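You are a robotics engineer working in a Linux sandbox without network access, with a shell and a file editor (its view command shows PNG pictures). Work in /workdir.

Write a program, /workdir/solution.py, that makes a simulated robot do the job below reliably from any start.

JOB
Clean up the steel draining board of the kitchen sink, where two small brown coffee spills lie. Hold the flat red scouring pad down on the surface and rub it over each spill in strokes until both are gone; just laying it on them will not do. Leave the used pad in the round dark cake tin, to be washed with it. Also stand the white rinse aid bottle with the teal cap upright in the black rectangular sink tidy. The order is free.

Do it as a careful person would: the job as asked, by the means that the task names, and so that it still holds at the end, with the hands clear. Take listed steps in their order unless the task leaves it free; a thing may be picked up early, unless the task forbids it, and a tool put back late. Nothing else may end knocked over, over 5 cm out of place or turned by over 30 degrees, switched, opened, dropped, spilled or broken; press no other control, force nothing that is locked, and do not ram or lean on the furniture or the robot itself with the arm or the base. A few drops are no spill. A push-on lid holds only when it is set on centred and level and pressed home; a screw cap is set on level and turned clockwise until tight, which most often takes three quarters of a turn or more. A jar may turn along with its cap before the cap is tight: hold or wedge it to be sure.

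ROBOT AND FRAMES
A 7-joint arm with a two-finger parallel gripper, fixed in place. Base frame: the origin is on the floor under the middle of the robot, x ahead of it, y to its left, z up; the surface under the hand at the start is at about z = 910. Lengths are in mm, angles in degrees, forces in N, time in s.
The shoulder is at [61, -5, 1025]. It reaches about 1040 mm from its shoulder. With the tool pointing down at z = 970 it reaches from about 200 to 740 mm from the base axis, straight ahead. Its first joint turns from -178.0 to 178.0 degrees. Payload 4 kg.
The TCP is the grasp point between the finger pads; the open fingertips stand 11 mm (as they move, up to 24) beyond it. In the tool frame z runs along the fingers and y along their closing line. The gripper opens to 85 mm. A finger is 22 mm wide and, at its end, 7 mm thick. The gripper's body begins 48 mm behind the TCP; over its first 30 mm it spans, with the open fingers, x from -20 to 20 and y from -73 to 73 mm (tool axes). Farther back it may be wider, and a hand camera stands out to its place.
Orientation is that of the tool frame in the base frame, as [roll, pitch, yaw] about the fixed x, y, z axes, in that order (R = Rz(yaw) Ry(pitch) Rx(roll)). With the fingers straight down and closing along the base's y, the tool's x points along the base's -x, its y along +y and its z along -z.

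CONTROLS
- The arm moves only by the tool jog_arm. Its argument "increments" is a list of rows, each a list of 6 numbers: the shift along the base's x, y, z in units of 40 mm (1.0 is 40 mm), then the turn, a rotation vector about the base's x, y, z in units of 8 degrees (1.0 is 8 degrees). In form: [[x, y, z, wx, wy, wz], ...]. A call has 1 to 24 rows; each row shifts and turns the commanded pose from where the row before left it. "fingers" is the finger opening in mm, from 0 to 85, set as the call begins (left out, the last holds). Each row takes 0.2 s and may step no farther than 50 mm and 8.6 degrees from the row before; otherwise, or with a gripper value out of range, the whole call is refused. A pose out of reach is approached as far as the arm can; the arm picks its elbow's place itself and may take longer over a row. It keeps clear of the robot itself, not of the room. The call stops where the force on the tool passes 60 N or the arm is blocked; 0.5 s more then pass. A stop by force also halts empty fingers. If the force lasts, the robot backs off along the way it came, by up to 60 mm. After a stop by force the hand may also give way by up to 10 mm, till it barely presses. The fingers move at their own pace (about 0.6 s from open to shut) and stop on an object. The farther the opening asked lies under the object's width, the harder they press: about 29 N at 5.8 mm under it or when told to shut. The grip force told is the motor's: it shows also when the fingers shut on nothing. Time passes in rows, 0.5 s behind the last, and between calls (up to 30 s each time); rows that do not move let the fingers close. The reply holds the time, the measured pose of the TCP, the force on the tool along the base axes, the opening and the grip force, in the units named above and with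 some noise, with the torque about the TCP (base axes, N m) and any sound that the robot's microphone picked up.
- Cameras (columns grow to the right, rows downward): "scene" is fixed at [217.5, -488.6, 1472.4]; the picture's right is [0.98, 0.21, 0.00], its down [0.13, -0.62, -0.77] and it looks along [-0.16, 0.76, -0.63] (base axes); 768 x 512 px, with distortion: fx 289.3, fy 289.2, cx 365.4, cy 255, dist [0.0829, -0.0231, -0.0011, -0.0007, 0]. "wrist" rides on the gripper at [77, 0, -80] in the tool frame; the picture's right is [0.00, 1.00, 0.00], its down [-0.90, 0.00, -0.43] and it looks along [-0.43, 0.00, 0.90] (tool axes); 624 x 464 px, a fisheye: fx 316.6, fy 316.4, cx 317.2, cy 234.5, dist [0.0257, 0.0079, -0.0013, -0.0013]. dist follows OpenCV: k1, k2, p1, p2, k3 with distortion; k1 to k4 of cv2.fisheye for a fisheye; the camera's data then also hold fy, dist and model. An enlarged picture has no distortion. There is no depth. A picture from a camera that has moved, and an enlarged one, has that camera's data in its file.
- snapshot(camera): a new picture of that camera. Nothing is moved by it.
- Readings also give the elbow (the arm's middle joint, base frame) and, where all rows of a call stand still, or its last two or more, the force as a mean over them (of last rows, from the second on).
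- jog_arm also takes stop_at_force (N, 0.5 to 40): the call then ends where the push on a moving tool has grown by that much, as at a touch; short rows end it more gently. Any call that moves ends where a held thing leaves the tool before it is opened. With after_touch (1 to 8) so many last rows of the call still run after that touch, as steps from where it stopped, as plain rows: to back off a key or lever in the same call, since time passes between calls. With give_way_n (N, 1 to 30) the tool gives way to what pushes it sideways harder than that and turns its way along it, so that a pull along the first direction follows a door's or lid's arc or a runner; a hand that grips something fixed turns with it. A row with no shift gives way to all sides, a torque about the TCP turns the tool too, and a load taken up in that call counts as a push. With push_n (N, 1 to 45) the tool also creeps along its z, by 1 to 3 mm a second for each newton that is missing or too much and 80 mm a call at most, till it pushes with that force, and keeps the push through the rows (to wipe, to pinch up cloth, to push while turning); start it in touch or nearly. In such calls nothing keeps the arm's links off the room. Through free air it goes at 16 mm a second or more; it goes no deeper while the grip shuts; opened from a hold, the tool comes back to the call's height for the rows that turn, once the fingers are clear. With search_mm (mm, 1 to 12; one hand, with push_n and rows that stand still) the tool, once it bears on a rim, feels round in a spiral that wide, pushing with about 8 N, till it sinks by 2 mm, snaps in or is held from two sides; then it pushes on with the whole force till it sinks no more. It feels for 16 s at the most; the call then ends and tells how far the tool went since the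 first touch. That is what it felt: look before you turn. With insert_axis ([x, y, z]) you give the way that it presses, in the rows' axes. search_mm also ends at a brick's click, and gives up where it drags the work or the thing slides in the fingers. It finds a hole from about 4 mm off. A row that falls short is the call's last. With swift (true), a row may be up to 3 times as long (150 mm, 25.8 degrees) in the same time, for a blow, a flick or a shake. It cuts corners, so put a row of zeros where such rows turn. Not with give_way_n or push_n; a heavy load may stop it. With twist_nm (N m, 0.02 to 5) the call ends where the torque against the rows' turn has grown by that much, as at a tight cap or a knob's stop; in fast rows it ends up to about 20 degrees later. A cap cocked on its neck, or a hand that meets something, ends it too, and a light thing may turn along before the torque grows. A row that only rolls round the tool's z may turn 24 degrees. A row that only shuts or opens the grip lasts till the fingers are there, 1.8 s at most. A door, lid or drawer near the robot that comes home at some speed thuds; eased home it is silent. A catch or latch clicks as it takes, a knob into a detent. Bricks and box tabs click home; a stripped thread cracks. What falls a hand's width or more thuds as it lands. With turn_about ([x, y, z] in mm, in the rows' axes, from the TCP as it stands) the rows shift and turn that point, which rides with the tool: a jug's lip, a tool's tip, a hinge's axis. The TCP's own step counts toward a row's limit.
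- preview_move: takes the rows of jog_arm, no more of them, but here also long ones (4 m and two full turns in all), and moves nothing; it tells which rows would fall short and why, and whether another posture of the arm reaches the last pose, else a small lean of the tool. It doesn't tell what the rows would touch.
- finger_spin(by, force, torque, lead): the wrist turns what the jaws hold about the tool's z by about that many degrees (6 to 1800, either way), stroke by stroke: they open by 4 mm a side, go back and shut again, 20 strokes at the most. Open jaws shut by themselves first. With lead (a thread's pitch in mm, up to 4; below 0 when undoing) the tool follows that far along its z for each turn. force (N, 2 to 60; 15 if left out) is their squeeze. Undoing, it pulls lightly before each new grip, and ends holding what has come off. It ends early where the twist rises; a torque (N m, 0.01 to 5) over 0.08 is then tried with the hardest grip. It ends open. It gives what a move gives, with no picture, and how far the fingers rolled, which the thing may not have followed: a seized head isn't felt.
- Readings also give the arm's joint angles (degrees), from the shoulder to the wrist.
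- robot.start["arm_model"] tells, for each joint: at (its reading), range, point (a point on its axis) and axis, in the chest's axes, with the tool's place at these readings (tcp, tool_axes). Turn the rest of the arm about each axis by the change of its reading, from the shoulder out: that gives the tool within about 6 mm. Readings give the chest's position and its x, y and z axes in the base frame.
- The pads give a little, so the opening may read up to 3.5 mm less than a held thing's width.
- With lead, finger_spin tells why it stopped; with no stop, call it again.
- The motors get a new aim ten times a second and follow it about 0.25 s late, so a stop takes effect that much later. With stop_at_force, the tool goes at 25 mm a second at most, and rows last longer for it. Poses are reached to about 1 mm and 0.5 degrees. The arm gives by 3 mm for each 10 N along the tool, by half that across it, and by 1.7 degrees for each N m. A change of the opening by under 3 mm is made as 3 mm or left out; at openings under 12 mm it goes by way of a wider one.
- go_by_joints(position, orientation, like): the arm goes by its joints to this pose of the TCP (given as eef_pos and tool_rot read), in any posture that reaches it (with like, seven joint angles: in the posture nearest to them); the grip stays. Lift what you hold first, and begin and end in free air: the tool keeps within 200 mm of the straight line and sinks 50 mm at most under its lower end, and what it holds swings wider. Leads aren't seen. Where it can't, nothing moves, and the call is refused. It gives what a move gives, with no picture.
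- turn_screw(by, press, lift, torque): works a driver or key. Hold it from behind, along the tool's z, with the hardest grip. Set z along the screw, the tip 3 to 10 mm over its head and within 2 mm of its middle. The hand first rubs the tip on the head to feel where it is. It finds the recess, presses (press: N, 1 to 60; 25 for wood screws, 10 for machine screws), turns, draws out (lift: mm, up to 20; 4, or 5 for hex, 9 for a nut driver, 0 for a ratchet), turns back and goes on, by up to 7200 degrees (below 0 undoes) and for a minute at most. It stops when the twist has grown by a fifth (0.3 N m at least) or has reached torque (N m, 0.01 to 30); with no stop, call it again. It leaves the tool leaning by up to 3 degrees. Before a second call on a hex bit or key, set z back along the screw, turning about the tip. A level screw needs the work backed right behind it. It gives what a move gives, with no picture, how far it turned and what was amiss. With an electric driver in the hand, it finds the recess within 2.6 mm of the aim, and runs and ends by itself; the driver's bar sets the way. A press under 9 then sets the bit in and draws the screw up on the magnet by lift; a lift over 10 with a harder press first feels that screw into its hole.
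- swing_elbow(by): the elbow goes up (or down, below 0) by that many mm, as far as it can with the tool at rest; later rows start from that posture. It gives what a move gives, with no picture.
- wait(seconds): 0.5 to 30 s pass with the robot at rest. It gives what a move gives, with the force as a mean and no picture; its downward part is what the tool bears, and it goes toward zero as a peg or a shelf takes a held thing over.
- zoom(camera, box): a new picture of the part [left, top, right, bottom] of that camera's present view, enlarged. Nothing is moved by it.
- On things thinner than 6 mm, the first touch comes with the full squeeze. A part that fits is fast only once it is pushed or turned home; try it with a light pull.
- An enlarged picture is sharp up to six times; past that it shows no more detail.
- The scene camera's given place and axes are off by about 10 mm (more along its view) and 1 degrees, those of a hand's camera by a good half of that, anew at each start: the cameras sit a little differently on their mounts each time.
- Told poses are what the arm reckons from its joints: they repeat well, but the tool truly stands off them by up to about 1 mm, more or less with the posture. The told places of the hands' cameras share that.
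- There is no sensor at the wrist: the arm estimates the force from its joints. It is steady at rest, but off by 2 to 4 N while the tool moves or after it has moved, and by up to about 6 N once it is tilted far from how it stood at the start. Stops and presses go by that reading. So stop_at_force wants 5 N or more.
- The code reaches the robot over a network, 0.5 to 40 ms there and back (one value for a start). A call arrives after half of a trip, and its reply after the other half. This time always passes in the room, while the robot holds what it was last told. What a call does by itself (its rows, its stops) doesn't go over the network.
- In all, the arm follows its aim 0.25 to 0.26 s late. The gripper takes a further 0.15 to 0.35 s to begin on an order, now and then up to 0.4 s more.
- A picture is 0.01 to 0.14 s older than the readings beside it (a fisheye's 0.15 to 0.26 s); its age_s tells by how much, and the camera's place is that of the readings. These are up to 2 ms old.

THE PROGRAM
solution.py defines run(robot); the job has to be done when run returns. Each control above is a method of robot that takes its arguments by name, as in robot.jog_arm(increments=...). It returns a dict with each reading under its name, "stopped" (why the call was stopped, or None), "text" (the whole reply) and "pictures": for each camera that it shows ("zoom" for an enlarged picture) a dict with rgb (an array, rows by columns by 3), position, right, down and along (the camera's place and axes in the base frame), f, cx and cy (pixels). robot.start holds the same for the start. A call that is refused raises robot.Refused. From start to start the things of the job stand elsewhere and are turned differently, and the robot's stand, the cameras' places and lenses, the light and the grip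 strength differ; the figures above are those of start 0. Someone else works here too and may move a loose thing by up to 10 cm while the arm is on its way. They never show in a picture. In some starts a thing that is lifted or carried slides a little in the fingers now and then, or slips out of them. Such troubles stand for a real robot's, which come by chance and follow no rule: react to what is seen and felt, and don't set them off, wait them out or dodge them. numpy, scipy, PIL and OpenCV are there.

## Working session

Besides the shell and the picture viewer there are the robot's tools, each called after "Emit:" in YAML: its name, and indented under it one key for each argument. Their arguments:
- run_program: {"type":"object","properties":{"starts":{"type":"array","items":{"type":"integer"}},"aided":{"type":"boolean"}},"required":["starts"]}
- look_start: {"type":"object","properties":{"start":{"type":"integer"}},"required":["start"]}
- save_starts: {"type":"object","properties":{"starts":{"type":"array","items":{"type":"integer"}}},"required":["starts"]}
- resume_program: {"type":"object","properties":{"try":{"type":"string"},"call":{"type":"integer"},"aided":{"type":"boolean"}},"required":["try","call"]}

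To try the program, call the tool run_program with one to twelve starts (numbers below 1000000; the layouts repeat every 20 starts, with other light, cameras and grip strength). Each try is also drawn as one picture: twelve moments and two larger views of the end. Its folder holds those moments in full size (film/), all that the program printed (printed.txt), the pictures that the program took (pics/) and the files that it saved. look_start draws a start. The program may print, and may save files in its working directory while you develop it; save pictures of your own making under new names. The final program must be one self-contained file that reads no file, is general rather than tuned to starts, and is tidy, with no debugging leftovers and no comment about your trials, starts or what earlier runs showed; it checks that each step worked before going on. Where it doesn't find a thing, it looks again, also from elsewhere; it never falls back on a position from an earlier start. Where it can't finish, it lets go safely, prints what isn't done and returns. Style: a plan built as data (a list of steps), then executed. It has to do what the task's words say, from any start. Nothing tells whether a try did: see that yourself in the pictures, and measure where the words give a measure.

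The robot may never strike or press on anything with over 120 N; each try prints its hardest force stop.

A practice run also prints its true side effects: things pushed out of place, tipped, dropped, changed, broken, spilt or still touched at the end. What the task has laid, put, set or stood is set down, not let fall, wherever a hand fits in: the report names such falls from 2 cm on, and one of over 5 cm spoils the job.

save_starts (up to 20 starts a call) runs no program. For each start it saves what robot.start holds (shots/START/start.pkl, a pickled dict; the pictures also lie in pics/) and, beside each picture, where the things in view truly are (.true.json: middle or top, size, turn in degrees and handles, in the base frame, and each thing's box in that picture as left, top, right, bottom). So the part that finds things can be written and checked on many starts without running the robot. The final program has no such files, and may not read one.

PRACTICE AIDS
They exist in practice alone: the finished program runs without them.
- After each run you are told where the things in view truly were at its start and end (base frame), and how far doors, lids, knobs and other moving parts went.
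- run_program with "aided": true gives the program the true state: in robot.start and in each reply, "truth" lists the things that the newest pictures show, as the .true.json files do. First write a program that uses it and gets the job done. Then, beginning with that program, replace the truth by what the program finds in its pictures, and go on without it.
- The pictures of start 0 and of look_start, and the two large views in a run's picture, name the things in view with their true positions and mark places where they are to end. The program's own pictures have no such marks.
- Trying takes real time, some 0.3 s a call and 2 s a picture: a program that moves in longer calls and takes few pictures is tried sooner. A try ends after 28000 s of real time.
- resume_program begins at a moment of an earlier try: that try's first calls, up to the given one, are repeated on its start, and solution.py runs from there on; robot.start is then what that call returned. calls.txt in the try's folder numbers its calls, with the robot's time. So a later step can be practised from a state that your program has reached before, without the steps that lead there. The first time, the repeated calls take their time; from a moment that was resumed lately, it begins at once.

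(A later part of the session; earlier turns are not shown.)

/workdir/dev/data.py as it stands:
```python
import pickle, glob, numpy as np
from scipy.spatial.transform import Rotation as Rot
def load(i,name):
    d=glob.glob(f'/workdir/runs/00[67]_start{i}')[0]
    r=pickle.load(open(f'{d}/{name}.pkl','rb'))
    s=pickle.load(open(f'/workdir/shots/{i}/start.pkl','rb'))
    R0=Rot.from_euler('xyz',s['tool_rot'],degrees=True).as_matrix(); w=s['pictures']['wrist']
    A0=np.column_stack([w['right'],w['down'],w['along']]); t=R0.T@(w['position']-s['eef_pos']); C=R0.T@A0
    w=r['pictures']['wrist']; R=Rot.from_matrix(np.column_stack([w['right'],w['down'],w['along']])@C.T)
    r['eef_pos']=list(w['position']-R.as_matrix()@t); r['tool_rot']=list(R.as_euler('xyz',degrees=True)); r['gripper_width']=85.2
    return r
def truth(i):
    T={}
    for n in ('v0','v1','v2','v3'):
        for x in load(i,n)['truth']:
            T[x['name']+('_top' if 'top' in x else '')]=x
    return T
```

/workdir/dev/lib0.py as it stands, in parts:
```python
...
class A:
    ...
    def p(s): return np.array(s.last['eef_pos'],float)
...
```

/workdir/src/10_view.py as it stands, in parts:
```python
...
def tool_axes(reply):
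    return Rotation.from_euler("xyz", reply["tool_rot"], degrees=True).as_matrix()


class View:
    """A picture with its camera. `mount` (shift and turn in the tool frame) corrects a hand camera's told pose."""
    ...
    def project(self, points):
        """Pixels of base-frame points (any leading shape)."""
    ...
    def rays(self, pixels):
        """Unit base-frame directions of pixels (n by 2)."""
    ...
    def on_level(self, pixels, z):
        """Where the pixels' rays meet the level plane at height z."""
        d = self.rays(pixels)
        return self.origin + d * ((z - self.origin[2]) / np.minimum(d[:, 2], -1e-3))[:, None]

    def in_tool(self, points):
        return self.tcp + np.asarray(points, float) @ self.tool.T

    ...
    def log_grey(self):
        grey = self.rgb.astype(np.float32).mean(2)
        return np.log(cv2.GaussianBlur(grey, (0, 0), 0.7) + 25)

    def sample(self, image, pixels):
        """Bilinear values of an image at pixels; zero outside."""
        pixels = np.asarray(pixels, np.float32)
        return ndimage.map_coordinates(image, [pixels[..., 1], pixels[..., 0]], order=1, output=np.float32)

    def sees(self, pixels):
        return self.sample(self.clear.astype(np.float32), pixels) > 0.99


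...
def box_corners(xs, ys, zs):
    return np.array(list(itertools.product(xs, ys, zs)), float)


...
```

View /workdir/dev/o.png

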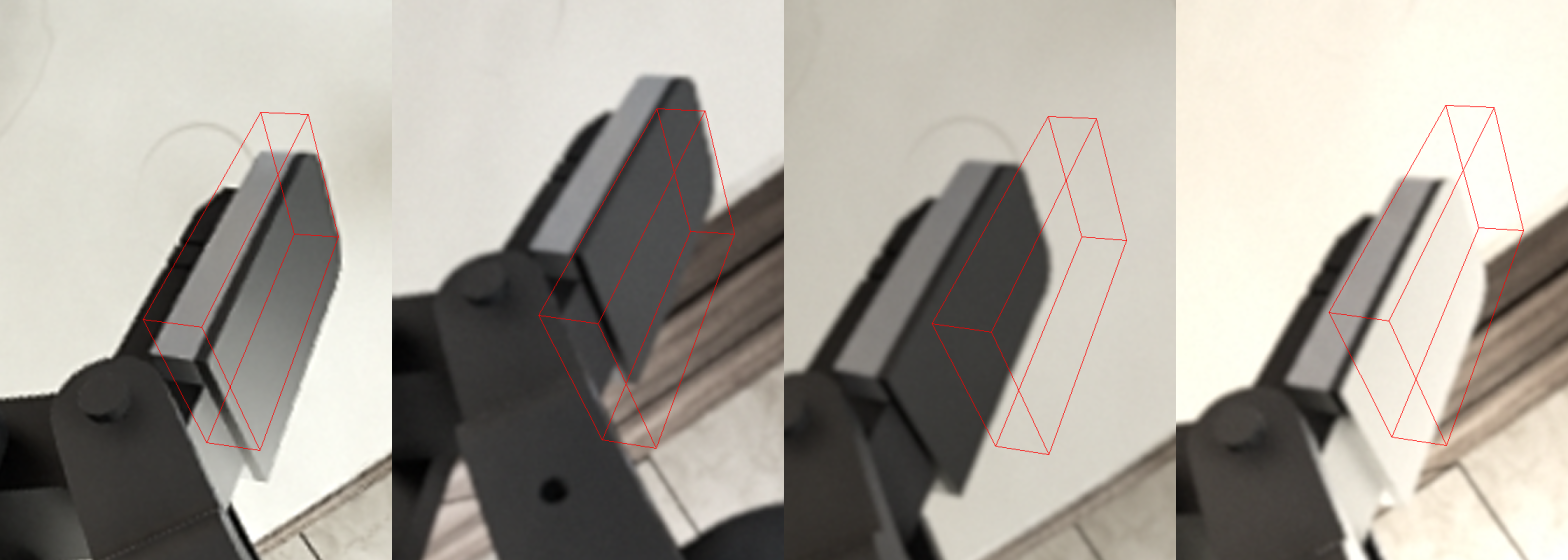

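```bash
cd /workdir; cat > dev/t2.py <<'E'
import sys; sys.path.insert(0,'/workdir/dev')
from data import *
for f in sorted(glob.glob('/workdir/src/*.py')): exec(open(f).read())
np.set_printoptions(precision=2,suppress=True,linewidth=200)
def padpts(v):
    hsv=cv2.cvtColor(v.rgb,cv2.COLOR_RGB2HSV_FULL).astype(float); h=(hsv[...,0]*360/256+180)%360-180
    m=((abs(h)<12)&(hsv[...,1]>90)&(hsv[...,2]>70)).astype(np.uint8)
    cs,_=cv2.findContours(m,cv2.RETR_EXTERNAL,cv2.CHAIN_APPROX_NONE)
    if not cs: return np.zeros((0,2))
    c=max(cs,key=cv2.contourArea)
    if cv2.contourArea(c)<800: return np.zeros((0,2))
    c=c[:,0].astype(float)
    ok=ndimage.binary_erosion(v.clear,iterations=22)
    return c[ok[c[:,1].astype(int),c[:,0].astype(int)]]
def cap(v,guess):
    hsv=cv2.cvtColor(v.rgb,cv2.COLOR_RGB2HSV_FULL).astype(float); h=hsv[...,0]*360/256
    m=((abs(h-178)<20)&(hsv[...,1]>90)&(hsv[...,2]>40)).astype(np.uint8)
    n,l,st,ce=cv2.connectedComponentsWithStats(m)
    g=v.project(guess); b=[k for k in range(1,n) if st[k,4]>150 and np.linalg.norm(ce[k]-g)<20]
    return ce[b[0]] if b else None
M={}
for i in range(20):
    T=truth(i); p=T['scouring pad']; a=np.radians(p['yaw']); Rz=np.array([[np.cos(a),-np.sin(a)],[np.sin(a),np.cos(a)]])
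    rs=[load(i,n) for n in ('v0','v1','v2','v3')]
    s=pickle.load(open(f'/workdir/shots/{i}/start.pkl','rb')); rs.append(s)
    pts=[padpts(View(r)) for r in rs]
    lid=np.array(T['rinse aid bottle']['centre'][:2]+[1072.]); cp=cap(View(rs[3]),lid)
    def res(m):
        out=[m[:3]/5*.3,m[3:6]/.6*.3]
        for r,c in zip(rs,pts):
            if len(c)<20: continue
            v=View(r,mount=m[:6]); q=abs((v.on_level(c,913.5)[:,:2]-p['centre'][:2])@Rz)-[70,45]
            d=np.linalg.norm(np.maximum(q,0),axis=1)+np.minimum(q.max(1),0)-5+m[6]; out.append(d*.3)
        if cp is not None: out.append((View(rs[3],mount=m[:6]).project(lid)-cp)*.7)
        return np.concatenate(out)
    f=optimize.least_squares(res,np.zeros(7),loss='soft_l1',f_scale=.4); M[i]=f.x[:6]
    print(i,f.x,[len(c) for c in pts],np.median(abs(f.fun))/.3,cp is not None)
pickle.dump(M,open('/workdir/dev/mounts.pkl','wb'))
# rectify finger faces
A=[];B=[]
for i in range(20):
    for n in ('v0','v3'):
        v=View(load(i,n),mount=M[i]); g=v.rgb.astype(np.float32).mean(2)
        z,y=np.meshgrid(np.arange(20,-40,-.2),np.arange(25,65,.2),indexing='ij')
        z2,x=np.meshgrid(np.arange(20,-40,-.2),np.arange(20,-20,-.2),indexing='ij')
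        A.append(np.hstack([v.sample(g,v.project(v.in_tool(np.stack([y*0+11,s*y,z],-1)))) for s in (1,-1)]+[v.sample(g,v.project(v.in_tool(np.stack([x,x*0+s*42.6,z2],-1)))) for s in (1,-1)]))
im=np.median(A,0); im=cv2.cvtColor(cv2.resize(im,None,fx=2,fy=2).astype(np.uint8),cv2.COLOR_GRAY2BGR)
for k in range(0,600,50): im[k,::4]=(0,0,255)
for k in range(0,1600,50): im[::4,k]=(0,0,255)
cv2.imwrite('/workdir/dev/o.png',im)
E
python3 dev/t2.py
```

```text
0 [-2.02  0.41  1.11  0.36  0.77  0.18 -0.05] [179, 89, 0, 0, 283] 0.3419109415572894 True
1 [-2.28  4.02 -6.02 -0.19 -0.29  0.33  0.82] [284, 62, 63, 8, 36] 0.4955542892887418 True
2 [-13.    11.95 -20.4    1.38   0.94   0.49   1.45] [328, 144, 25, 0, 323] 1.343726927849616 True
3 [-5.46 13.36  9.68  0.31 -0.44  0.62  0.41] [276, 84, 8, 0, 0] 0.2866579258938396 True
4 [-12.7  -15.08  -0.85  -0.33   1.61  -0.05   1.28] [318, 169, 6, 43, 238] 0.529964614558299 True
5 [ 0.96  4.8  -6.93 -0.17  0.42 -0.02  0.49] [339, 151, 47, 33, 105] 0.5443264161825156 True
6 [-15.18   1.79 -16.45  -0.21   2.41  -0.37   0.89] [357, 95, 89, 49, 111] 0.927121900308368 True
7 [-8.03 14.65  9.34  1.14  0.55  0.21  0.68] [240, 0, 0, 0, 351] 0.40314644033876246 True
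8 [33.73 -1.45 19.61 -0.22 -5.43  0.24 -0.14] [268, 50, 39, 0, 288] 1.5090184505756934 True
9 [-2.09 -2.46 -3.86 -0.06 -0.67  0.04  0.24] [194, 103, 0, 0, 30] 0.29699947157019435 True
10 [0.56 4.34 5.86 0.36 0.42 0.16 0.48] [337, 85, 90, 77, 8] 0.6010335282799968 True
11 [-5.59  3.34 11.51 -0.54 -0.12 -0.05  1.14] [294, 75, 0, 0, 295] 0.5551361859159982 True
12 [-4.92  5.04  0.29  0.29 -0.24 -0.19  0.61] [269, 95, 0, 0, 0] 0.4001086498657429 True
13 [-3.63 -2.89  7.62 -0.05 -0.2  -0.08  0.29] [361, 105, 82, 61, 106] 0.6463356535878194 True
14 [ 7.08  1.37 -0.91  0.47 -0.77 -0.11  0.38] [358, 96, 91, 61, 0] 0.3870725304970631 True
15 [11.1  -1.21 -6.16  0.1  -0.91 -0.86  0.5 ] [159, 47, 0, 0, 187] 1.0216128581830453 True
16 [13.37  1.86 -6.57  0.22 -0.37 -0.19  0.44] [351, 158, 38, 12, 0] 0.4800991214070152 True
17 [-13.45   8.96 -27.98   1.84   3.52  -0.61   0.84] [215, 15, 0, 0, 0] 0.8680150457735053 True
18 [-0.56 -4.07  0.51 -0.43  0.42 -0.11  0.67] [233, 81, 0, 0, 239] 0.23527213821692453 True
19 [-2.74 13.41  4.24  1.14  0.57  1.13  1.27] [120, 0, 0, 0, 322] 0.9579368099127524 True
```

View /workdir/dev/o.png

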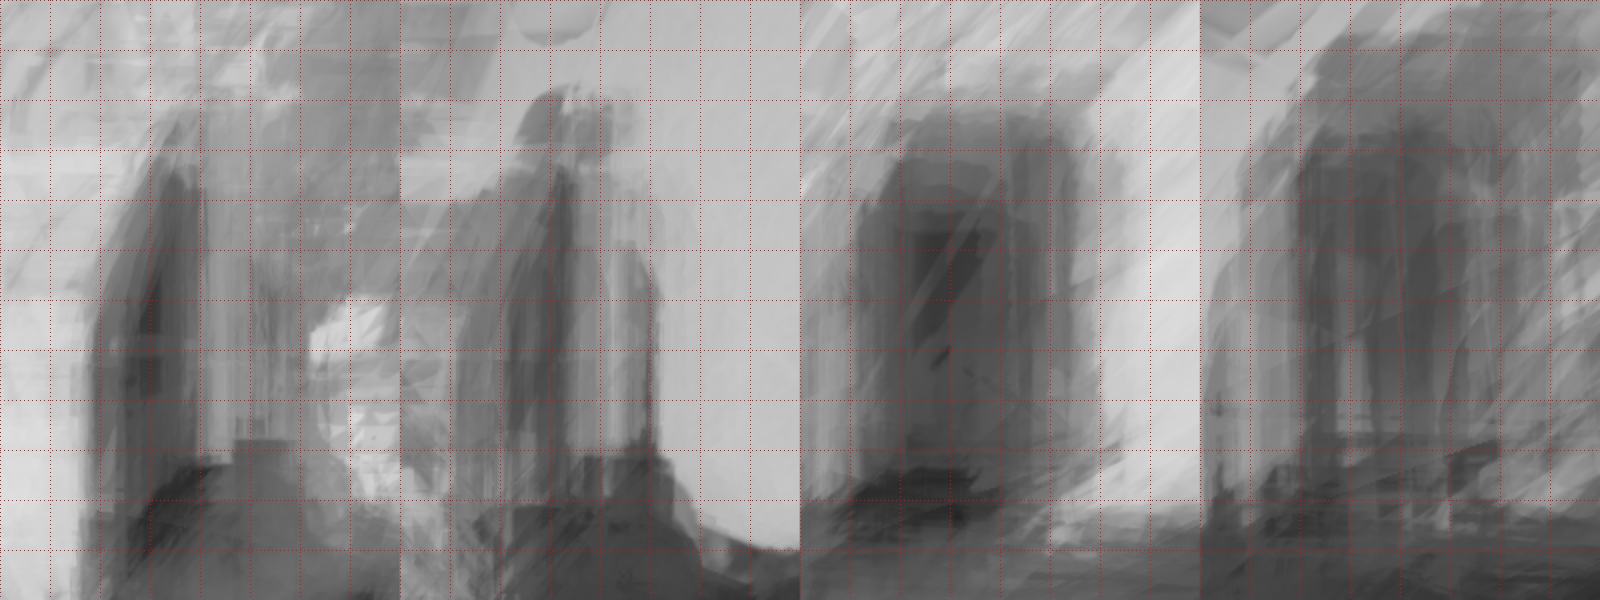

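```bash
cd /workdir; cat > src/20_mount.py <<'E'


def finger_edges(opening):
    """Points on the edges of the open fingers in the tool frame, each with a twin on the edge's brighter side."""
    half = opening / 2
    lines = [((11, 1.5, -25), (11, 1.5, 5), (0, 1, 0), 14),      # rubber pad against its light carrier
             ((11, 7.3, -25), (11, 7.3, -5), (0, -1, 0), 8),     # carrier against the dark finger
             ((11, 2.2, -26.4), (11, 6.5, -26.4), (0, 0, 1), 8),  # carrier's back end
             ((9, 0.5, 10), (9, 5, 10), (0, 0, 1), 6),           # tip
             ((6, 0, 11), (-6, 0, 11), (0, 0, 1), 6),            # tip of the pad's face
             ((-11, 0, 4), (-11, 0, -24), (-1, 0, 0), 10)]       # far side of the pad's face
    points, twins = [], []
    for side in (1, -1):
        for a, b, bright, count in lines:
            line = np.linspace(a, b, count) + [0, half, 0]
            points.append(line * [1, side, 1])
            twins.append((line + bright) * [1, side, 1])
    along = np.vstack([np.gradient(line, axis=0) for line in points])
    return np.vstack(points), np.vstack(twins), along


def fit_mount(views):
    """The hand camera's mounting error, from where the open fingers show in several pictures."""
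    first = views[0]
    points, twins, along = finger_edges(first.opening)
    pixels, beside, ahead = (first.project(first.in_tool(p)) for p in (points, twins, points + along))
    normal = (ahead - pixels)[:, ::-1] * [1, -1]
    normal *= (np.sign(((beside - pixels) * normal).sum(1)) / np.linalg.norm(normal, axis=1))[:, None]

    def steady_gradient(blur):
        grads = [np.gradient(cv2.GaussianBlur(v.log_grey, (0, 0), blur)) for v in views]
        return np.median(grads, axis=0) * (blur + 1)

    def match(gradient, at):
        across = first.sample(gradient[1], at) * normal[:, 0] + first.sample(gradient[0], at) * normal[:, 1]
        return np.tanh(across / 0.35).mean(-1)

    coarse, fine = steady_gradient(2.0), steady_gradient(0.6)
    shifts = box_corners(*[np.arange(-19.5, 20, 1.5)] * 3)
    scores = match(coarse, first.project(first.in_tool(points - shifts[:, None])))
    mount = np.r_[shifts[scores.argmax()], 0, 0, 0]

    def cost(m, gradient):
        view = View(first.reply, mount=m)
        prior = ((m[:3] / 6) ** 2).sum() + ((m[3:] / 0.6) ** 2).sum()
        return 0.003 * prior - match(gradient, view.project(view.in_tool(points)))

    for gradient in (coarse, fine):
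        mount = optimize.minimize(cost, mount, args=(gradient,), method="BFGS", options={"eps": 0.02, "maxiter": 40}).x
    return mount, -cost(mount, fine)
E
cat > dev/env.py <<'E'
import sys, time; sys.path.insert(0,'/workdir/dev')
from data import *
for f in sorted(glob.glob('/workdir/src/*.py')): exec(compile(open(f).read(),f,'exec'))
np.set_printoptions(precision=1,suppress=True,linewidth=200)
def sheet(ims,cols,sc=1,out='/workdir/dev/o.png'):
    ims=[cv2.resize(i,None,fx=sc,fy=sc,interpolation=cv2.INTER_AREA if sc<1 else cv2.INTER_CUBIC) for i in ims]
    h=max(i.shape[0] for i in ims); w=max(i.shape[1] for i in ims); rows=(len(ims)+cols-1)//cols
    S=np.zeros((rows*h,cols*w,3),np.uint8)
    for k,i in enumerate(ims):
        S[k//cols*h:k//cols*h+i.shape[0],k%cols*w:k%cols*w+i.shape[1]]=i
        cv2.putText(S,str(k),(k%cols*w+4,k//cols*h+16),0,.55,(255,0,255),2)
    cv2.imwrite(out,S[...,::-1])
E
cat > dev/t3.py <<'E'
exec(open('/workdir/dev/env.py').read())
M={};A=[]
for i in range(20):
    rs=[load(i,n) for n in ('v0','v1','v2','v3')]
    t=time.time(); m,s=fit_mount([View(r) for r in rs]); M[i]=m
    print(i,m,round(s,2),round(time.time()-t,1),end=' | ' if i%2==0 else '\n')
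    for r in rs:
        v=View(r,mount=m); g=v.rgb.astype(np.float32).mean(2)
        z,y=np.meshgrid(np.arange(20,-40,-.2),np.arange(35,60,.2),indexing='ij')
        z2,x=np.meshgrid(np.arange(20,-40,-.2),np.arange(20,-20,-.2),indexing='ij')
        A.append(np.hstack([v.sample(g,v.project(v.in_tool(np.stack([y*0+11,s*y,z],-1)))) for s in (1,-1)]+[v.sample(g,v.project(v.in_tool(np.stack([x,x*0+s*42.6,z2],-1)))) for s in (1,-1)]))
print(np.mean(list(M.values()),0),np.std(list(M.values()),0))
pickle.dump(M,open('/workdir/dev/mounts.pkl','wb'))
im=np.median(A,0); im=cv2.cvtColor(cv2.resize(im,None,fx=2,fy=2).astype(np.uint8),cv2.COLOR_GRAY2BGR)
for k in range(0,600,50): im[k,::4]=(0,0,255)
for k in range(0,1300,50): im[::4,k]=(0,0,255)
cv2.imwrite('/workdir/dev/o.png',im)
E
python3 dev/t3.py
```

```text
0 [ 0.6 -2.   4.   0.2  0.1 -0.2] 0.77 0.6 | 1 [-2.9  2.8 -6.1 -0.2 -0.1 -0.2] 0.69 0.4
2 [ -3.7  -1.9 -11.2  -0.1  -0.2  -0.3] 0.68 0.4 | 3 [-8.3  7.1  9.4 -0.6 -0.3 -0.1] 0.71 0.4
4 [ -2.5 -10.5  -1.9  -0.1   0.2  -0.3] 0.71 0.4 | 5 [ 3.1  4.2 -2.7 -0.6  0.1  0.1] 0.7 0.4
6 [ 5.1  4.1 -5.4 -0.3 -0.2 -0.2] 0.72 0.4 | 7 [-0.4  7.3  9.2  0.2 -0.1 -0.5] 0.69 0.4
8 [-3.6 -0.2  6.1 -0.2 -0.2 -0.4] 0.74 0.4 | 9 [-4.4 -0.4 -4.  -0.2 -0.  -0.2] 0.71 0.5
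10 [ 3.5  3.8  6.8 -0.4  0.2  0.2] 0.62 0.4 | 11 [-5.2  1.2  9.9 -0.8  0.1 -0. ] 0.65 0.4
12 [-3.   4.2  1.9 -0.   0.1 -0.3] 0.69 0.4 | 13 [-6.4 -4.8  6.6 -0.1  0.2 -0.2] 0.68 0.4
14 [ 3.5 -0.2 -1.8 -0.1 -0.1 -0.4] 0.7 0.4 | 15 [ 5.4  1.  -7.   0.1 -0.1 -0.3] 0.72 0.4
16 [11.9 -1.9 -8.7  0.1  0.1 -0.2] 0.72 0.4 | 17 [  7.2  -3.5 -10.9  -0.6   0.1  -0. ] 0.71 0.4
18 [-0.7 -2.1  0.7 -0.   0.2 -0.1] 0.75 0.5 | 19 [ 1.   5.4  6.8  0.5  0.2 -0.5] 0.71 0.4
[ 0.   0.7  0.1 -0.2  0.  -0.2] [5.  4.3 6.8 0.3 0.2 0.2]
```

View /workdir/dev/o.png

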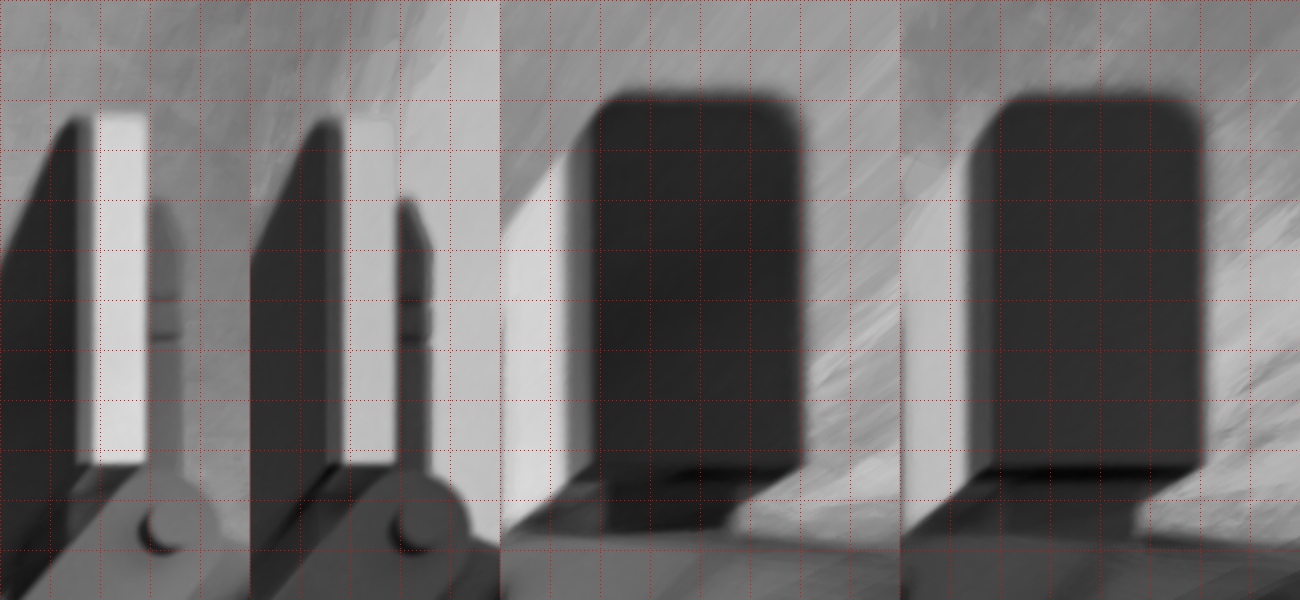

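```bash
cd /workdir; python3 - <<'E'
s=open('src/20_mount.py').read()
s=s.replace("""((11, 1.5, -25), (11, 1.5, 5), (0, 1, 0), 14),      # rubber""","""((11, 1.7, -25), (11, 1.7, 5), (0, 1, 0), 14),       # rubber""")
s=s.replace("""((11, 7.3, -25), (11, 7.3, -5), (0, -1, 0), 8),     #""","""((11, 7.1, -25), (11, 7.1, -5), (0, -1, 0), 8),      #""")
s=s.replace("""((9, 0.5, 10), (9, 5, 10), (0, 0, 1), 6),           # tip""","""((11, -0.5, 8.4), (11, 1, 8.4), (0, 0, 1), 3),       # tip""")
s=s.replace("""((6, 0, 11), (-6, 0, 11), (0, 0, 1), 6),            #""","""((6, 0, 10.6), (-6, 0, 10.6), (0, 0, 1), 8),         #""")
s=s.replace("""((-11, 0, 4), (-11, 0, -24), (-1, 0, 0), 10)]       #""","""((-10.4, 0, 4), (-10.4, 0, -24), (-1, 0, 0), 10)]    #""")
open('src/20_mount.py','w').write(s)
E
python3 dev/t3.py | tail -2; cat > dev/t4.py <<'E'
exec(open('/workdir/dev/env.py').read())
M=pickle.load(open('/workdir/dev/mounts.pkl','rb'))
def patch(v,c,yaw,z,r=130,s=.5):
    a=np.radians(yaw); x,y=np.meshgrid(np.arange(r,-r,-s),np.arange(r,-r,-s),indexing='ij')
    P=np.stack([c[0]+x*np.cos(a)-y*np.sin(a),c[1]+x*np.sin(a)+y*np.cos(a),x*0+z],-1)
    uv=v.project(P).astype(np.float32); return cv2.remap(v.rgb,uv[...,0],uv[...,1],cv2.INTER_LINEAR)
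A=[];B=[];C=[];D=[];E=[]
for i in range(20):
    T=truth(i); t=T['sink tidy_top']; n=T['cake tin_top']
    v0,v1,v2=[View(load(i,k),mount=M[i]) for k in ('v0','v1','v2')]
    A.append(patch(v1,t['top'],t['yaw'],1008)); E.append(patch(v1,t['top'],t['yaw'],911))
    if i!=19: B.append(patch(v2,n['top'],0,986)); D.append(patch(v2,n['top'],0,915))
def fin(L):
    im=(255*(np.median(L,0)/255)**.6).astype(np.uint8)
    for k in range(20,520,40): im[k,::5]=(255,0,0); im[::5,k]=(255,0,0)
    return im
sheet([fin(A),fin(E),fin(B),fin(D)],4)
E
python3 dev/t4.py
```

```text
18 [-0.6 -2.1  0.7 -0.1  0.3 -0. ] 0.83 0.4 | 19 [ 1.4  5.4  7.1  0.5 -0.1 -0.5] 0.77 0.4
[ 0.1  0.7  0.  -0.2  0.  -0.2] [5.  4.2 6.8 0.3 0.2 0.2]
```

View /workdir/dev/o.png

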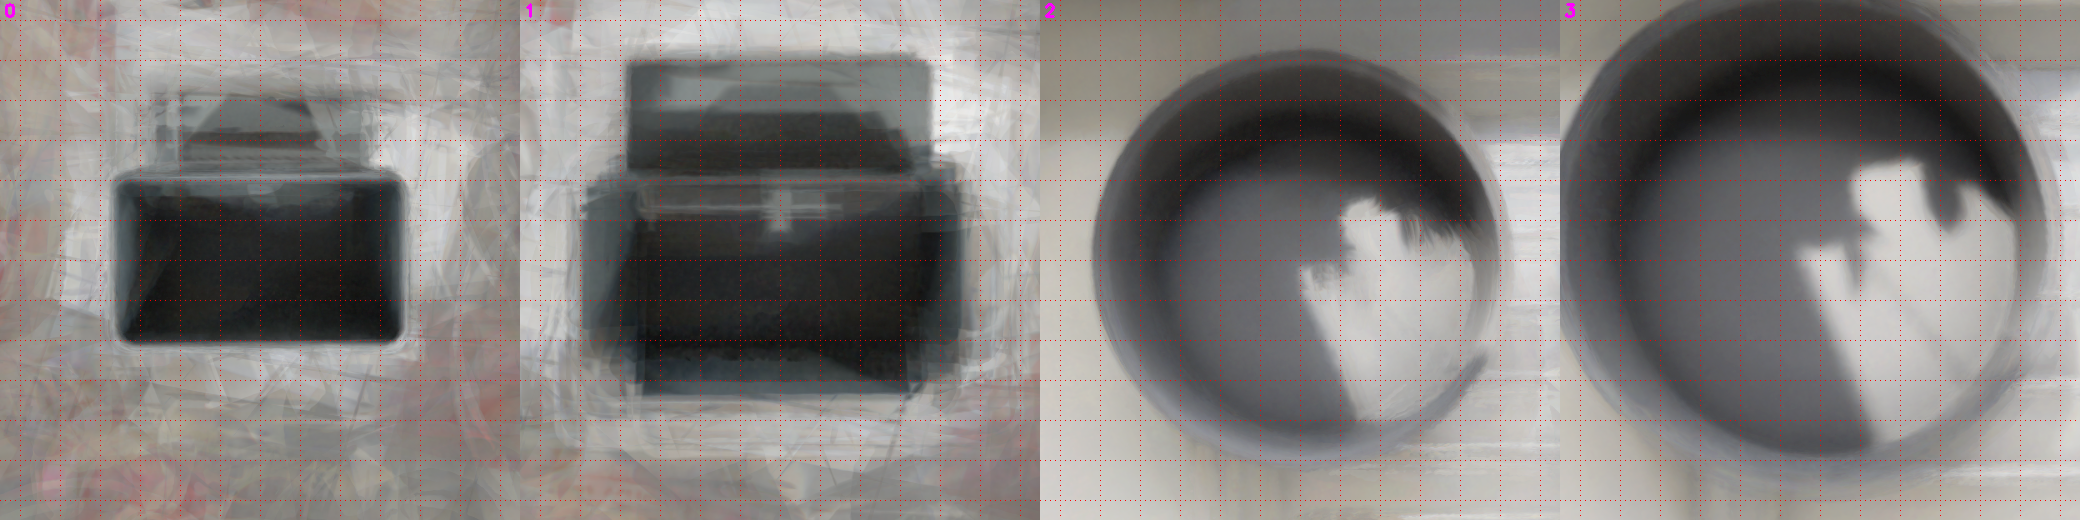

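```bash
cd /workdir; cat > src/00_head.py <<'E'
"""Scour two spills off a draining board, leave the pad in the cake tin, stand the rinse aid in the sink tidy.

Lengths are in mm, angles in degrees, forces in N; positions are in the robot's base frame.
"""
import functools
import itertools
from dataclasses import dataclass

import cv2
import numpy as np
from scipy import ndimage, optimize
from scipy.spatial.transform import Rotation

# Heights of the work surfaces and sizes of the things.
BOARD_Z, COUNTER_Z = 908.0, 910.0
PAD_HALF, PAD_THICK = np.array([75.0, 50.0]), 9.0
TIN_RADIUS, TIN_RIM_Z, TIN_FLOOR_Z = 104.0, 985.0, 914.0
TIDY_HALF, TIDY_TRAY, TIDY_RIM_Z, TIDY_FLOOR_Z = np.array([44.0, 74.0]), 100.0, 1008.0, 912.0
BOTTLE_RADIUS, BOTTLE_HEIGHT, CAP_RADIUS, CAP_HEIGHT = 26.0, 171.0, 16.0, 16.0

SHOULDER = np.array([61.0, 0.0, 1025.0])
UP = np.array([0.0, 0.0, 1.0])
SINK_AREA = ((400.0, 940.0), (-300.0, 620.0))


E
cat > src/30_things.py <<'E'


# ---------------------------------------------------------------- finding things

def turned(angle):
    c, s = np.cos(np.radians(angle)), np.sin(np.radians(angle))
    return np.array([[c, -s], [s, c]])


def heading(angle):
    return turned(angle)[:, 0]


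def wrap(angle, period=360.0):
    return (angle + period / 2) % period - period / 2


def at_height(xy, z):
    xy = np.asarray(xy, float)[..., :2]
    return np.concatenate([xy, np.full(xy.shape[:-1] + (1,), float(z))], -1)


def box_distance(points, centre, yaw, half, corner=0.0):
    """Signed distance of points from a rectangle."""
    q = np.abs((np.asarray(points)[..., :2] - centre) @ turned(yaw)) - (np.asarray(half) - corner)
    return np.linalg.norm(np.maximum(q, 0), axis=-1) + np.minimum(q.max(-1), 0) - corner


def box_outline(half, count=10, inset=8.0):
    """Points along a rectangle's sides, with their outward normals."""
    points, normals = [], []
    for axis, sign in itertools.product((0, 1), (1, -1)):
        side, normal = np.zeros((count, 2)), np.zeros((count, 2))
        side[:, axis], normal[:, axis] = sign * half[axis], sign
        side[:, 1 - axis] = np.linspace(-1, 1, count) * (half[1 - axis] - inset)
        points.append(side)
        normals.append(normal)
    return np.vstack(points), np.vstack(normals)


def ring(count):
    angles = np.linspace(0, 2 * np.pi, count, endpoint=False)
    return np.column_stack([np.cos(angles), np.sin(angles)])


@dataclass
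class Thing:
    xy: np.ndarray
    yaw: float = 0.0
    z: float = 0.0
    score: float = 0.0


class LevelMap:
    """Edges and darkness of several views, laid on one level plane: only edges at that height agree."""
    STEP = 1.5

    def __init__(self, views, z, area=SINK_AREA):
        self.corner = np.array([area[0][0], area[1][0]])
        grid = np.stack(np.meshgrid(*[np.arange(a, b, self.STEP) for a, b in area], indexing="ij"), -1)
        self.shape = grid.shape[:2]
        total, weight = 0.0, 0.0
        for view in views:
            pixels = view.project(at_height(grid, z))
            grey = cv2.GaussianBlur(view.sample(view.log_grey, pixels), (0, 0), 0.8)
            seen = ndimage.binary_erosion(view.sees(pixels), iterations=3)
            gx, gy = np.gradient(grey)
            ux, uy = np.array([gx, gy]) / np.sqrt(gx * gx + gy * gy + 0.035 ** 2)
            bright = np.percentile(view.log_grey[view.clear], 75)
            dark = np.clip((bright - grey - 0.25) / 0.6, 0, 1)
            total = total + np.array([ux, uy, ux * ux - uy * uy, 2 * ux * uy, dark]) * seen
            weight = weight + seen
        self.layers = (total / np.maximum(weight, 1)).astype(np.float32)
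        self.soft = ndimage.gaussian_filter(self.layers, (0, 1.5, 1.5))

    @staticmethod
    def _taps(model, yaw):
        """The model's points when turned, and the weight of each layer at each."""
        points, normals, inside, signed = model
        n = normals @ turned(yaw).T
        edge = np.column_stack([signed * n, (1 - signed) * (n[:, 0] ** 2 - n[:, 1] ** 2),
                                (1 - signed) * 2 * n[:, 0] * n[:, 1], np.zeros(len(n))]) / len(n)
        body = np.tile([0, 0, 0, 0, 0.4 / max(len(inside), 1)], (len(inside), 1))
        return np.vstack([points, inside]) @ turned(yaw).T, np.vstack([edge, body])

    def score(self, model, xy, yaw, layers=None):
        points, weights = self._taps(model, yaw)
        at = ((points + xy - self.corner) / self.STEP).T
        layers = self.layers if layers is None else layers
        return sum(ndimage.map_coordinates(layer, at, order=1) @ w for layer, w in zip(layers, weights.T))

    def find(self, model, yaws, least):
        """The best pose of an outline model, or None if it scores too little."""
        margin, stride = 80, 2
        padded = np.pad(self.soft, ((0, 0), (margin, margin), (margin, margin)))
        guesses = []
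        for yaw in yaws:
            points, weights = self._taps(model, yaw)
            scores = 0.0
            for (i, j), w in zip(np.rint(points / self.STEP).astype(int) + margin, weights.astype(np.float32)):
                scores = scores + np.tensordot(w, padded[:, i:i + self.shape[0]:stride, j:j + self.shape[1]:stride], 1)
            cell = np.unravel_index(scores.argmax(), scores.shape)
            guesses.append((scores.max(), *(self.corner + np.array(cell) * stride * self.STEP), yaw))
        found = []
        for _, *pose in sorted(guesses, reverse=True)[:4]:
            for layers in (self.soft, self.layers):
                fit = optimize.minimize(lambda p: -self.score(model, p[:2], p[2], layers), pose, method="Nelder-Mead",
                                        options={"initial_simplex": np.vstack([pose, pose + 2 * np.eye(3)]),
                                                 "xatol": 0.1, "fatol": 1e-3})
                pose = fit.x
            found.append(Thing(pose[:2], pose[2], score=-fit.fun))
        best = max(found, key=lambda thing: thing.score)
        return best if best.score >= least else None


def find_tin(views):
    model = (ring(72) * (TIN_RADIUS - 0.5), ring(72), ring(24) * (TIN_RADIUS - 14), 0.6)
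    return LevelMap(views, TIN_RIM_Z).find(model, [0.0], least=0.5)


def find_tidy(views):
    """The tidy's box; its yaw points to the side with the tray."""
    model = (*box_outline(TIDY_HALF - 1.5, 12), box_outline(TIDY_HALF - 12, 5, 0)[0], 0.6)
    tidy = LevelMap(views, TIDY_RIM_Z).find(model, np.arange(0, 180, 5.0), least=0.55)
    if tidy is None:
        return None
    points, normals = box_outline([TIDY_TRAY, TIDY_HALF[1] + 1], 24, 4)
    outer = points[:, 0] > TIDY_HALF[0] + 8
    tray = (points[outer], normals[outer], np.zeros((0, 2)), 0.6)
    floor = LevelMap(views, BOARD_Z + 3, [(c - 150, c + 150) for c in tidy.xy])
    sides = [tidy.yaw, tidy.yaw + 180]
    scores = [floor.score(tray, tidy.xy, yaw, floor.soft) for yaw in sides]
    if max(scores) < 0.15:  # out of sight, so it lies behind the box
        scores = [heading(yaw) @ (tidy.xy - views[0].origin[:2]) for yaw in sides]
    tidy.yaw = wrap(sides[int(np.argmax(scores))])
    return tidy


def balanced(view):
    """The picture without its colour cast, scaled so that the pale surfaces are about 1."""
    rgb = cv2.GaussianBlur(view.rgb.astype(np.float32), (0, 0), 0.8)
    top, low = rgb.max(2), rgb.min(2)
    pale = view.clear & (top > 90) & (top < 245) & (top - low < 0.22 * top)
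    white = np.median(rgb[pale], axis=0) if pale.sum() > 500 else np.full(3, 180.0)
    clipped = np.clip((top - 235) / 20, 0, 1)[..., None]
    return (rgb / (white * (1 - clipped) + white.mean() * clipped)).astype(np.float32)


def hue_planes(view):
    hue, saturation, value = cv2.split(cv2.cvtColor(balanced(view), cv2.COLOR_RGB2HSV))
    return wrap(hue), saturation, value


def blobs(mask, least):
    """Masks of the connected parts with at least so many pixels, the largest first."""
    count, labels, stats, _ = cv2.connectedComponentsWithStats(mask.astype(np.uint8))
    areas = stats[:, cv2.CC_STAT_AREA]
    return [labels == k for k in sorted(range(1, count), key=lambda k: -areas[k]) if areas[k] >= least]


def free_contour(view, mask):
    """The blob's outline pixels, apart from those where the hand or the picture's edge cuts it."""
    contours, _ = cv2.findContours(mask.astype(np.uint8), cv2.RETR_EXTERNAL, cv2.CHAIN_APPROX_NONE)
    contour = max(contours, key=len)[:, 0]
    return contour[ndimage.binary_erosion(view.clear, iterations=3)[contour[:, 1], contour[:, 0]]].astype(float)


def red_mask(view):
    hue, saturation, value = hue_planes(view)
    mask = (np.abs(hue + 2) < 11) & (saturation > 0.3) & (value > 0.25)
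    return ndimage.binary_opening(mask, iterations=2)


def find_pad(view, z=BOARD_Z + 5.5):
    """The pad lying flat; yaw is that of its long side, score the share of its outline that shows."""
    for blob in blobs(red_mask(view) & view.clear, 400)[:3]:
        edge = view.on_level(free_contour(view, blob), z)[:, :2]
        if len(edge) < 60:
            continue
        centre, _, angle = cv2.minAreaRect(edge.astype(np.float32))
        fits = [optimize.least_squares(lambda p: box_distance(edge, p[:2], p[2], PAD_HALF - 0.5, 5),
                                       [*(centre + shift * heading(yaw)), yaw], loss="cauchy", f_scale=2.0)
                for yaw in (angle, angle + 90) for shift in (0, -25, 25)]
        pose = min(fits, key=lambda fit: fit.cost).x
        outline = box_outline(PAD_HALF)[0] @ turned(pose[2]).T + pose[:2]
        shown = (np.linalg.norm(outline[:, None] - edge, axis=2).min(1) < 5).mean()
        if shown > 0.45:
            return Thing(pose[:2], wrap(pose[2], 180), z, shown)
    return None


def teal_mask(view):
    hue, saturation, value = hue_planes(view)
    return (np.abs(wrap(hue - 178)) < 19) & (saturation > 0.4) & (value > 0.16)


def cylinder_outline(view, centre, axis, radius, length):
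    """The outline of a cylinder in the picture."""
    across = np.linalg.svd(np.asarray(axis, float)[None])[2][1:]
    rim = ring(32) @ across * radius
    points = np.vstack([centre + rim + np.asarray(axis) * s * length / 2 for s in (1, -1)])
    return cv2.convexHull(view.project(points).astype(np.float32))


def find_caps(view, axis=UP):
    """Middles of teal blobs that have a cap's outline, placed by their size; the best first."""
    caps = []
    mask = ndimage.binary_opening(teal_mask(view), iterations=2)
    for blob in blobs(mask & view.clear, 60)[:6]:
        edge = free_contour(view, blob)
        hull_area = cv2.contourArea(cv2.convexHull(edge.astype(np.float32))) if len(edge) > 20 else 0
        if hull_area < 50 or blob.sum() < 0.8 * hull_area:
            continue
        edge = edge[::max(len(edge) // 50, 1)]
        distance = view.focal[0] * (CAP_RADIUS + 2) / np.sqrt(hull_area / np.pi)

        def misfit(centre):
            outline = cylinder_outline(view, centre, axis, CAP_RADIUS, CAP_HEIGHT + 2)
            return np.array([cv2.pointPolygonTest(outline, tuple(p), True) - 0.5 for p in edge])

        fit = optimize.least_squares(misfit, view.origin + view.rays(edge.mean(0))[0] * distance,
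                                     loss="soft_l1", diff_step=1e-4, max_nfev=30)
        error = np.abs(fit.fun).mean() / np.sqrt(hull_area / np.pi)
        caps.append((error, fit.x))
    return [centre for error, centre in sorted(caps, key=lambda cap: cap[0]) if error < 0.08]


def find_bottle(view, foot_z=COUNTER_Z):
    """The bottle standing on a surface at that height."""
    cap_z = foot_z + BOTTLE_HEIGHT - CAP_HEIGHT / 2 - 1
    for centre in find_caps(view):
        placed = view.on_level(view.project(centre), cap_z)[0]
        if np.linalg.norm(placed - centre) < 0.2 * np.linalg.norm(placed - view.origin):
            return Thing(placed[:2], z=foot_z)
    return None
E
cat > dev/t5.py <<'E'
exec(open('/workdir/dev/env.py').read())
M=pickle.load(open('/workdir/dev/mounts.pkl','rb'))
def e(t,xy,yaw=None,per=360): 
    if t is None: return 'NONE'
    return f"({t.xy[0]-xy[0]:.1f},{t.xy[1]-xy[1]:.1f}"+(f",{wrap(t.yaw-yaw,per):.0f}" if yaw is not None else '')+(f" s{t.score:.2f})" if t.score else ')')
for i in range(20):
    T=truth(i); t=T['sink tidy_top']; n=T['cake tin_top']; p=T['scouring pad']; b=T['rinse aid bottle']
    v0,v1,v2,v3=[View(load(i,k),mount=M[i]) for k in ('v0','v1','v2','v3')]
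    t0=time.time()
    print(i,'tin',e(find_tin([v0,v2]),n['top']),'tidy',e(find_tidy([v0,v1]),t['top'],t['yaw']),e(find_tidy([v0]),t['top'],t['yaw']),'pad',e(find_pad(v0),p['centre'],p['yaw'],180),'bot',e(find_bottle(v3),b['centre']),round(time.time()-t0,1))
E
python3 dev/t5.py
```

```text
0 tin (3.2,2.7 s0.94) tidy (-0.7,0.1,1 s1.24) (-0.3,-0.6,2 s1.20) pad (0.2,0.3,0 s0.82) bot (-0.6,0.7) 1.0
1 tin (4.9,3.5 s0.98) tidy (3.2,-2.2,1 s1.18) (-3.0,1.9,0 s1.24) pad (2.5,-1.5,1 s0.70) bot (4.1,3.9) 1.0
2 tin (6.2,5.7 s0.95) tidy (-0.1,0.4,1 s1.30) (-0.1,0.3,1 s1.29) pad (4.5,2.4,0 s0.62) bot (2.7,6.9) 1.0
3 tin (1.5,1.0 s0.94) tidy (0.4,-1.2,1 s1.19) (0.0,-1.3,1 s1.22) pad (-0.7,-2.2,0 s1.00) bot (-0.8,-2.1) 1.0
4 tin (-1.3,-4.8 s0.94) tidy (-3.5,-3.6,1 s1.17) (-0.2,-3.4,0 s1.22) pad (-1.8,-5.5,0 s1.00) bot (0.4,-3.9) 1.0
5 tin (0.6,-1.3 s0.92) tidy (-0.5,-0.5,0 s1.07) (-1.6,-0.7,-1 s1.08) pad (0.2,-1.5,0 s1.00) bot (5.0,2.6) 1.1
6 tin (7.3,3.3 s0.96) tidy (0.4,-1.2,2 s1.11) (-8.2,3.0,0 s1.05) pad (4.5,-1.6,0 s1.00) bot (3.1,1.7) 1.0
7 tin (4.9,-1.9 s0.97) tidy (2.7,-1.3,0 s1.09) (3.4,-1.6,1 s1.23) pad (1.6,-1.9,1 s0.80) bot (1.3,0.5) 1.0
8 tin (3.0,0.9 s0.96) tidy (-0.2,-4.8,1 s1.20) (-0.3,-4.5,1 s1.13) pad (1.4,-3.8,1 s1.00) bot (2.2,-3.6) 0.9
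9 tin (7.0,-0.1 s0.99) tidy (-1.8,-3.4,0 s1.15) (5.1,-4.0,1 s1.08) pad (4.1,-3.5,-0 s0.55) bot (3.3,4.2) 1.0
10 tin (3.5,-0.1 s0.95) tidy (1.5,-2.7,-0 s0.94) (1.5,-1.9,-0 s0.98) pad (1.6,-3.3,1 s1.00) bot NONE 1.0
11 tin (4.6,2.4 s0.97) tidy (2.1,-0.7,0 s1.12) (1.9,-0.3,-0 s1.18) pad (0.9,-0.0,-0 s1.00) bot (2.0,3.1) 1.0
12 tin (7.8,3.0 s0.98) tidy (2.0,-2.3,1 s1.20) (2.0,-3.0,1 s1.15) pad (5.0,-1.3,-0 s1.00) bot (3.3,2.0) 1.0
13 tin (3.2,4.4 s0.98) tidy (-0.1,2.1,-1 s0.97) (25.0,211.9,-56 s0.86) pad (-0.2,1.7,0 s1.00) bot (-1.1,1.4) 1.0
14 tin (4.1,1.6 s0.99) tidy (2.3,-1.7,1 s1.13) (3.0,-1.4,1 s1.25) pad (2.6,-3.1,1 s1.00) bot (1.3,-0.5) 0.9
15 tin (4.7,2.5 s0.97) tidy (1.8,0.9,1 s1.06) (1.8,1.0,1 s1.07) pad (1.4,1.0,-0 s0.85) bot (1.5,1.3) 0.9
16 tin (4.5,4.2 s0.91) tidy (-3.4,1.0,-0 s1.15) (-3.7,0.2,0 s1.11) pad (1.6,2.5,0 s1.00) bot (-1.2,2.0) 0.9
17 tin (-2.3,-0.2 s0.91) tidy (-2.8,0.6,1 s1.23) (-3.4,0.5,1 s1.10) pad (-1.8,0.4,0 s0.78) bot (-2.8,-0.8) 0.9
18 tin (1.2,1.8 s0.89) tidy (0.3,-0.8,-1 s1.12) (-0.3,4.9,-1 s1.19) pad (-1.3,0.0,0 s1.00) bot (-0.9,-1.9) 1.0
19 tin (-5.7,1.5 s0.79) tidy (4.3,-2.4,0 s1.14) (4.9,-2.7,1 s1.32) pad (2.4,-4.9,0 s0.72) bot (2.2,-1.9) 0.9
```

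```bash
cd /workdir; cat > src/50_arm.py <<'E'


# ---------------------------------------------------------------- moving the arm

class Failed(Exception):
    """A step did not work out."""


def facing(yaw, tilt=0.0, roll=0.0):
    """Tool axes: fingers down, then leaning by `tilt` towards the heading `yaw`; the camera leads unless rolled."""
    return Rotation.from_euler("ZYZ", [yaw, -tilt, roll], degrees=True).as_matrix() @ np.diag([1.0, -1.0, -1.0])


def bearing(xy):
    """The heading from the shoulder to a place."""
    return float(np.degrees(np.arctan2(xy[1] - SHOULDER[1], xy[0] - SHOULDER[0])))


def rows_between(position, axes, to_position, to_axes, step, turn_step=8.0):
    shift = np.asarray(to_position, float) - position
    turn = Rotation.from_matrix(to_axes @ axes.T).as_rotvec(degrees=True)
    count = int(max(1, np.ceil(np.linalg.norm(shift) / step), np.ceil(np.linalg.norm(turn) / turn_step)))
    return [[*(shift / count / 40), *(turn / count / 8)]] * count


class Arm:
    STILL = [0.0] * 6

    def __init__(self, robot):
        self.robot, self.reading, self.mount = robot, robot.start, None

    @property
    def position(self):
        return np.array(self.reading["eef_pos"], float)

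    @property
    def axes(self):
        return tool_axes(self.reading)

    @property
    def opening(self):
        return self.reading["gripper_width"]

    @property
    def force(self):
        return np.array(self.reading["wrist_force"], float)

    def jog(self, rows, **options):
        """Run any number of rows; the reason for a stop, or None."""
        for i in range(0, len(rows), 24):
            self.reading = self.robot.jog_arm(increments=[[float(x) for x in row] for row in rows[i:i + 24]], **options)
            if self.reading["stopped"]:
                break
        return self.reading["stopped"]

    def follow(self, poses, step=35.0, turn_step=8.0, **options):
        """Pass through poses (position, axes) in one go."""
        rows, here = [], (self.position, self.axes)
        for pose in poses:
            rows += rows_between(*here, *pose, step, turn_step)
            here = (np.asarray(pose[0], float), pose[1])
        return self.jog(rows, **options)

    def move(self, position, axes=None, **options):
        return self.follow([(position, self.axes if axes is None else axes)], **options)

    def shift(self, offset, **options):
        return self.move(self.position + offset, **options)

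    def settle(self, rows=2, **options):
        return self.jog([self.STILL] * rows, **options)

    def look(self, camera="wrist"):
        if camera == "wrist":
            self.settle(1)
        reply = {**self.reading, "pictures": self.robot.snapshot(camera=camera)["pictures"]}
        return View(reply, camera, self.mount if camera == "wrist" else None)
E
cat > dev/dbg.py <<'E'

# ---- development aids
import pickle
np.set_printoptions(precision=1,suppress=True,linewidth=200)
class Spy:
    def __init__(s,r): s.r=r; s.start=r.start; s.Refused=r.Refused; s.n=0; s.reading=r.start; s.truth={}; s.f=open('log.txt','w')
    def __getattr__(s,name):
        def call(**k):
            s.n+=1; l=getattr(s.r,name)(**k)
            for x in l.get('truth') or []: s.truth[x['name']+('_top' if 'top' in x else '')]=x
            if 'eef_pos' in l:
                s.reading=l
                o={a:b for a,b in k.items() if a!='increments'}
                print(s.n,name,len(k.get('increments',[])),o,'t',l['clock'],'p',l['eef_pos'],'r',l['tool_rot'],'F',l['wrist_force'],'w',l['gripper_width'],l['grip_force'],'q',[int(q) for q in l['joint angles']],str(l['stopped'])[:70] if l['stopped'] else '',[x for x in l['text'].split('\n') if 'sound' in x or 'short' in x or 'hear' in x] or '',file=s.f,flush=True)
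            elif l.get('pictures'):
                pickle.dump({**s.reading,'pictures':l['pictures'],'truth':l.get('truth')},open(f'view{s.n:03d}.pkl','wb'))
                print(s.n,name,k,[(x['name'],x.get('centre'),x.get('corners',x.get('yaw')),x.get('tilt')) for x in l.get('truth') or [] if x['name'] in ('scouring pad','rinse aid bottle')],file=s.f,flush=True)
            return l
        return call
def prep(robot):
    robot=Spy(robot); a=Arm(robot)
    a.move(at_height(a.position,1230))
    a.reading=robot.go_by_joints(position=[560,140,1220],orientation=list(Rotation.from_matrix(facing(0,25)).as_euler('xyz',degrees=True)),like=[-15,15,0,70,0,70,-15])
    vs=[a.look()]
    a.move([660,100,1190],facing(0,25)); vs.append(a.look())
    a.mount,_=fit_mount(vs)
    return robot,a
E
cat > dev/exp1.py <<'E'
def run(robot):
    robot,a=prep(robot)
    def nadir(y): a.shift([0,0,120]); a.move([500,y,1080],facing(0,25),fingers=85); a.look()
    def press():
        a.move([490,80,1100],facing(0,25),fingers=85); p=find_pad(a.look()); 
        a.move(at_height(p.xy,1000),facing(0,0,-90),fingers=50); p=find_pad(a.look()) or p; print(p,robot.truth['scouring pad']['centre'])
        a.move(at_height(p.xy,945)); a.move(at_height(p.xy,915),step=4,stop_at_force=5); a.settle(3,push_n=10)
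    def drag(*pts): a.follow([(at_height(p,a.position[2]),a.axes) for p in pts],step=20,push_n=10)
    press(); drag([470,50]); a.look(); drag([470,-60],[470,80]); a.look(); nadir(-40)
    press(); drag([520,80],[520,175],[520,80]); nadir(200)
    press(); drag([520,250]); a.look(); drag([520,80]); nadir(200)
    press(); drag([520,-50],[520,80]); nadir(-40)
    press(); a.move(a.position,facing(0,0,-10),turn_step=5,push_n=10); a.look()
E
cat > dev/build.sh <<'E'
cd /workdir; cat src/*.py dev/dbg.py $1 > solution.py
E
sh dev/build.sh dev/exp1.py; python3 -c "
exec(open('solution.py').read()); print(facing(0,25), facing(0,0,-90))"
```

```text
[[ 0.9  0.   0.4]
 [ 0.  -1.   0. ]
 [ 0.4  0.  -0.9]] [[ 0. -1.  0.]
 [-1. -0.  0.]
 [ 0.  0. -1.]]
```

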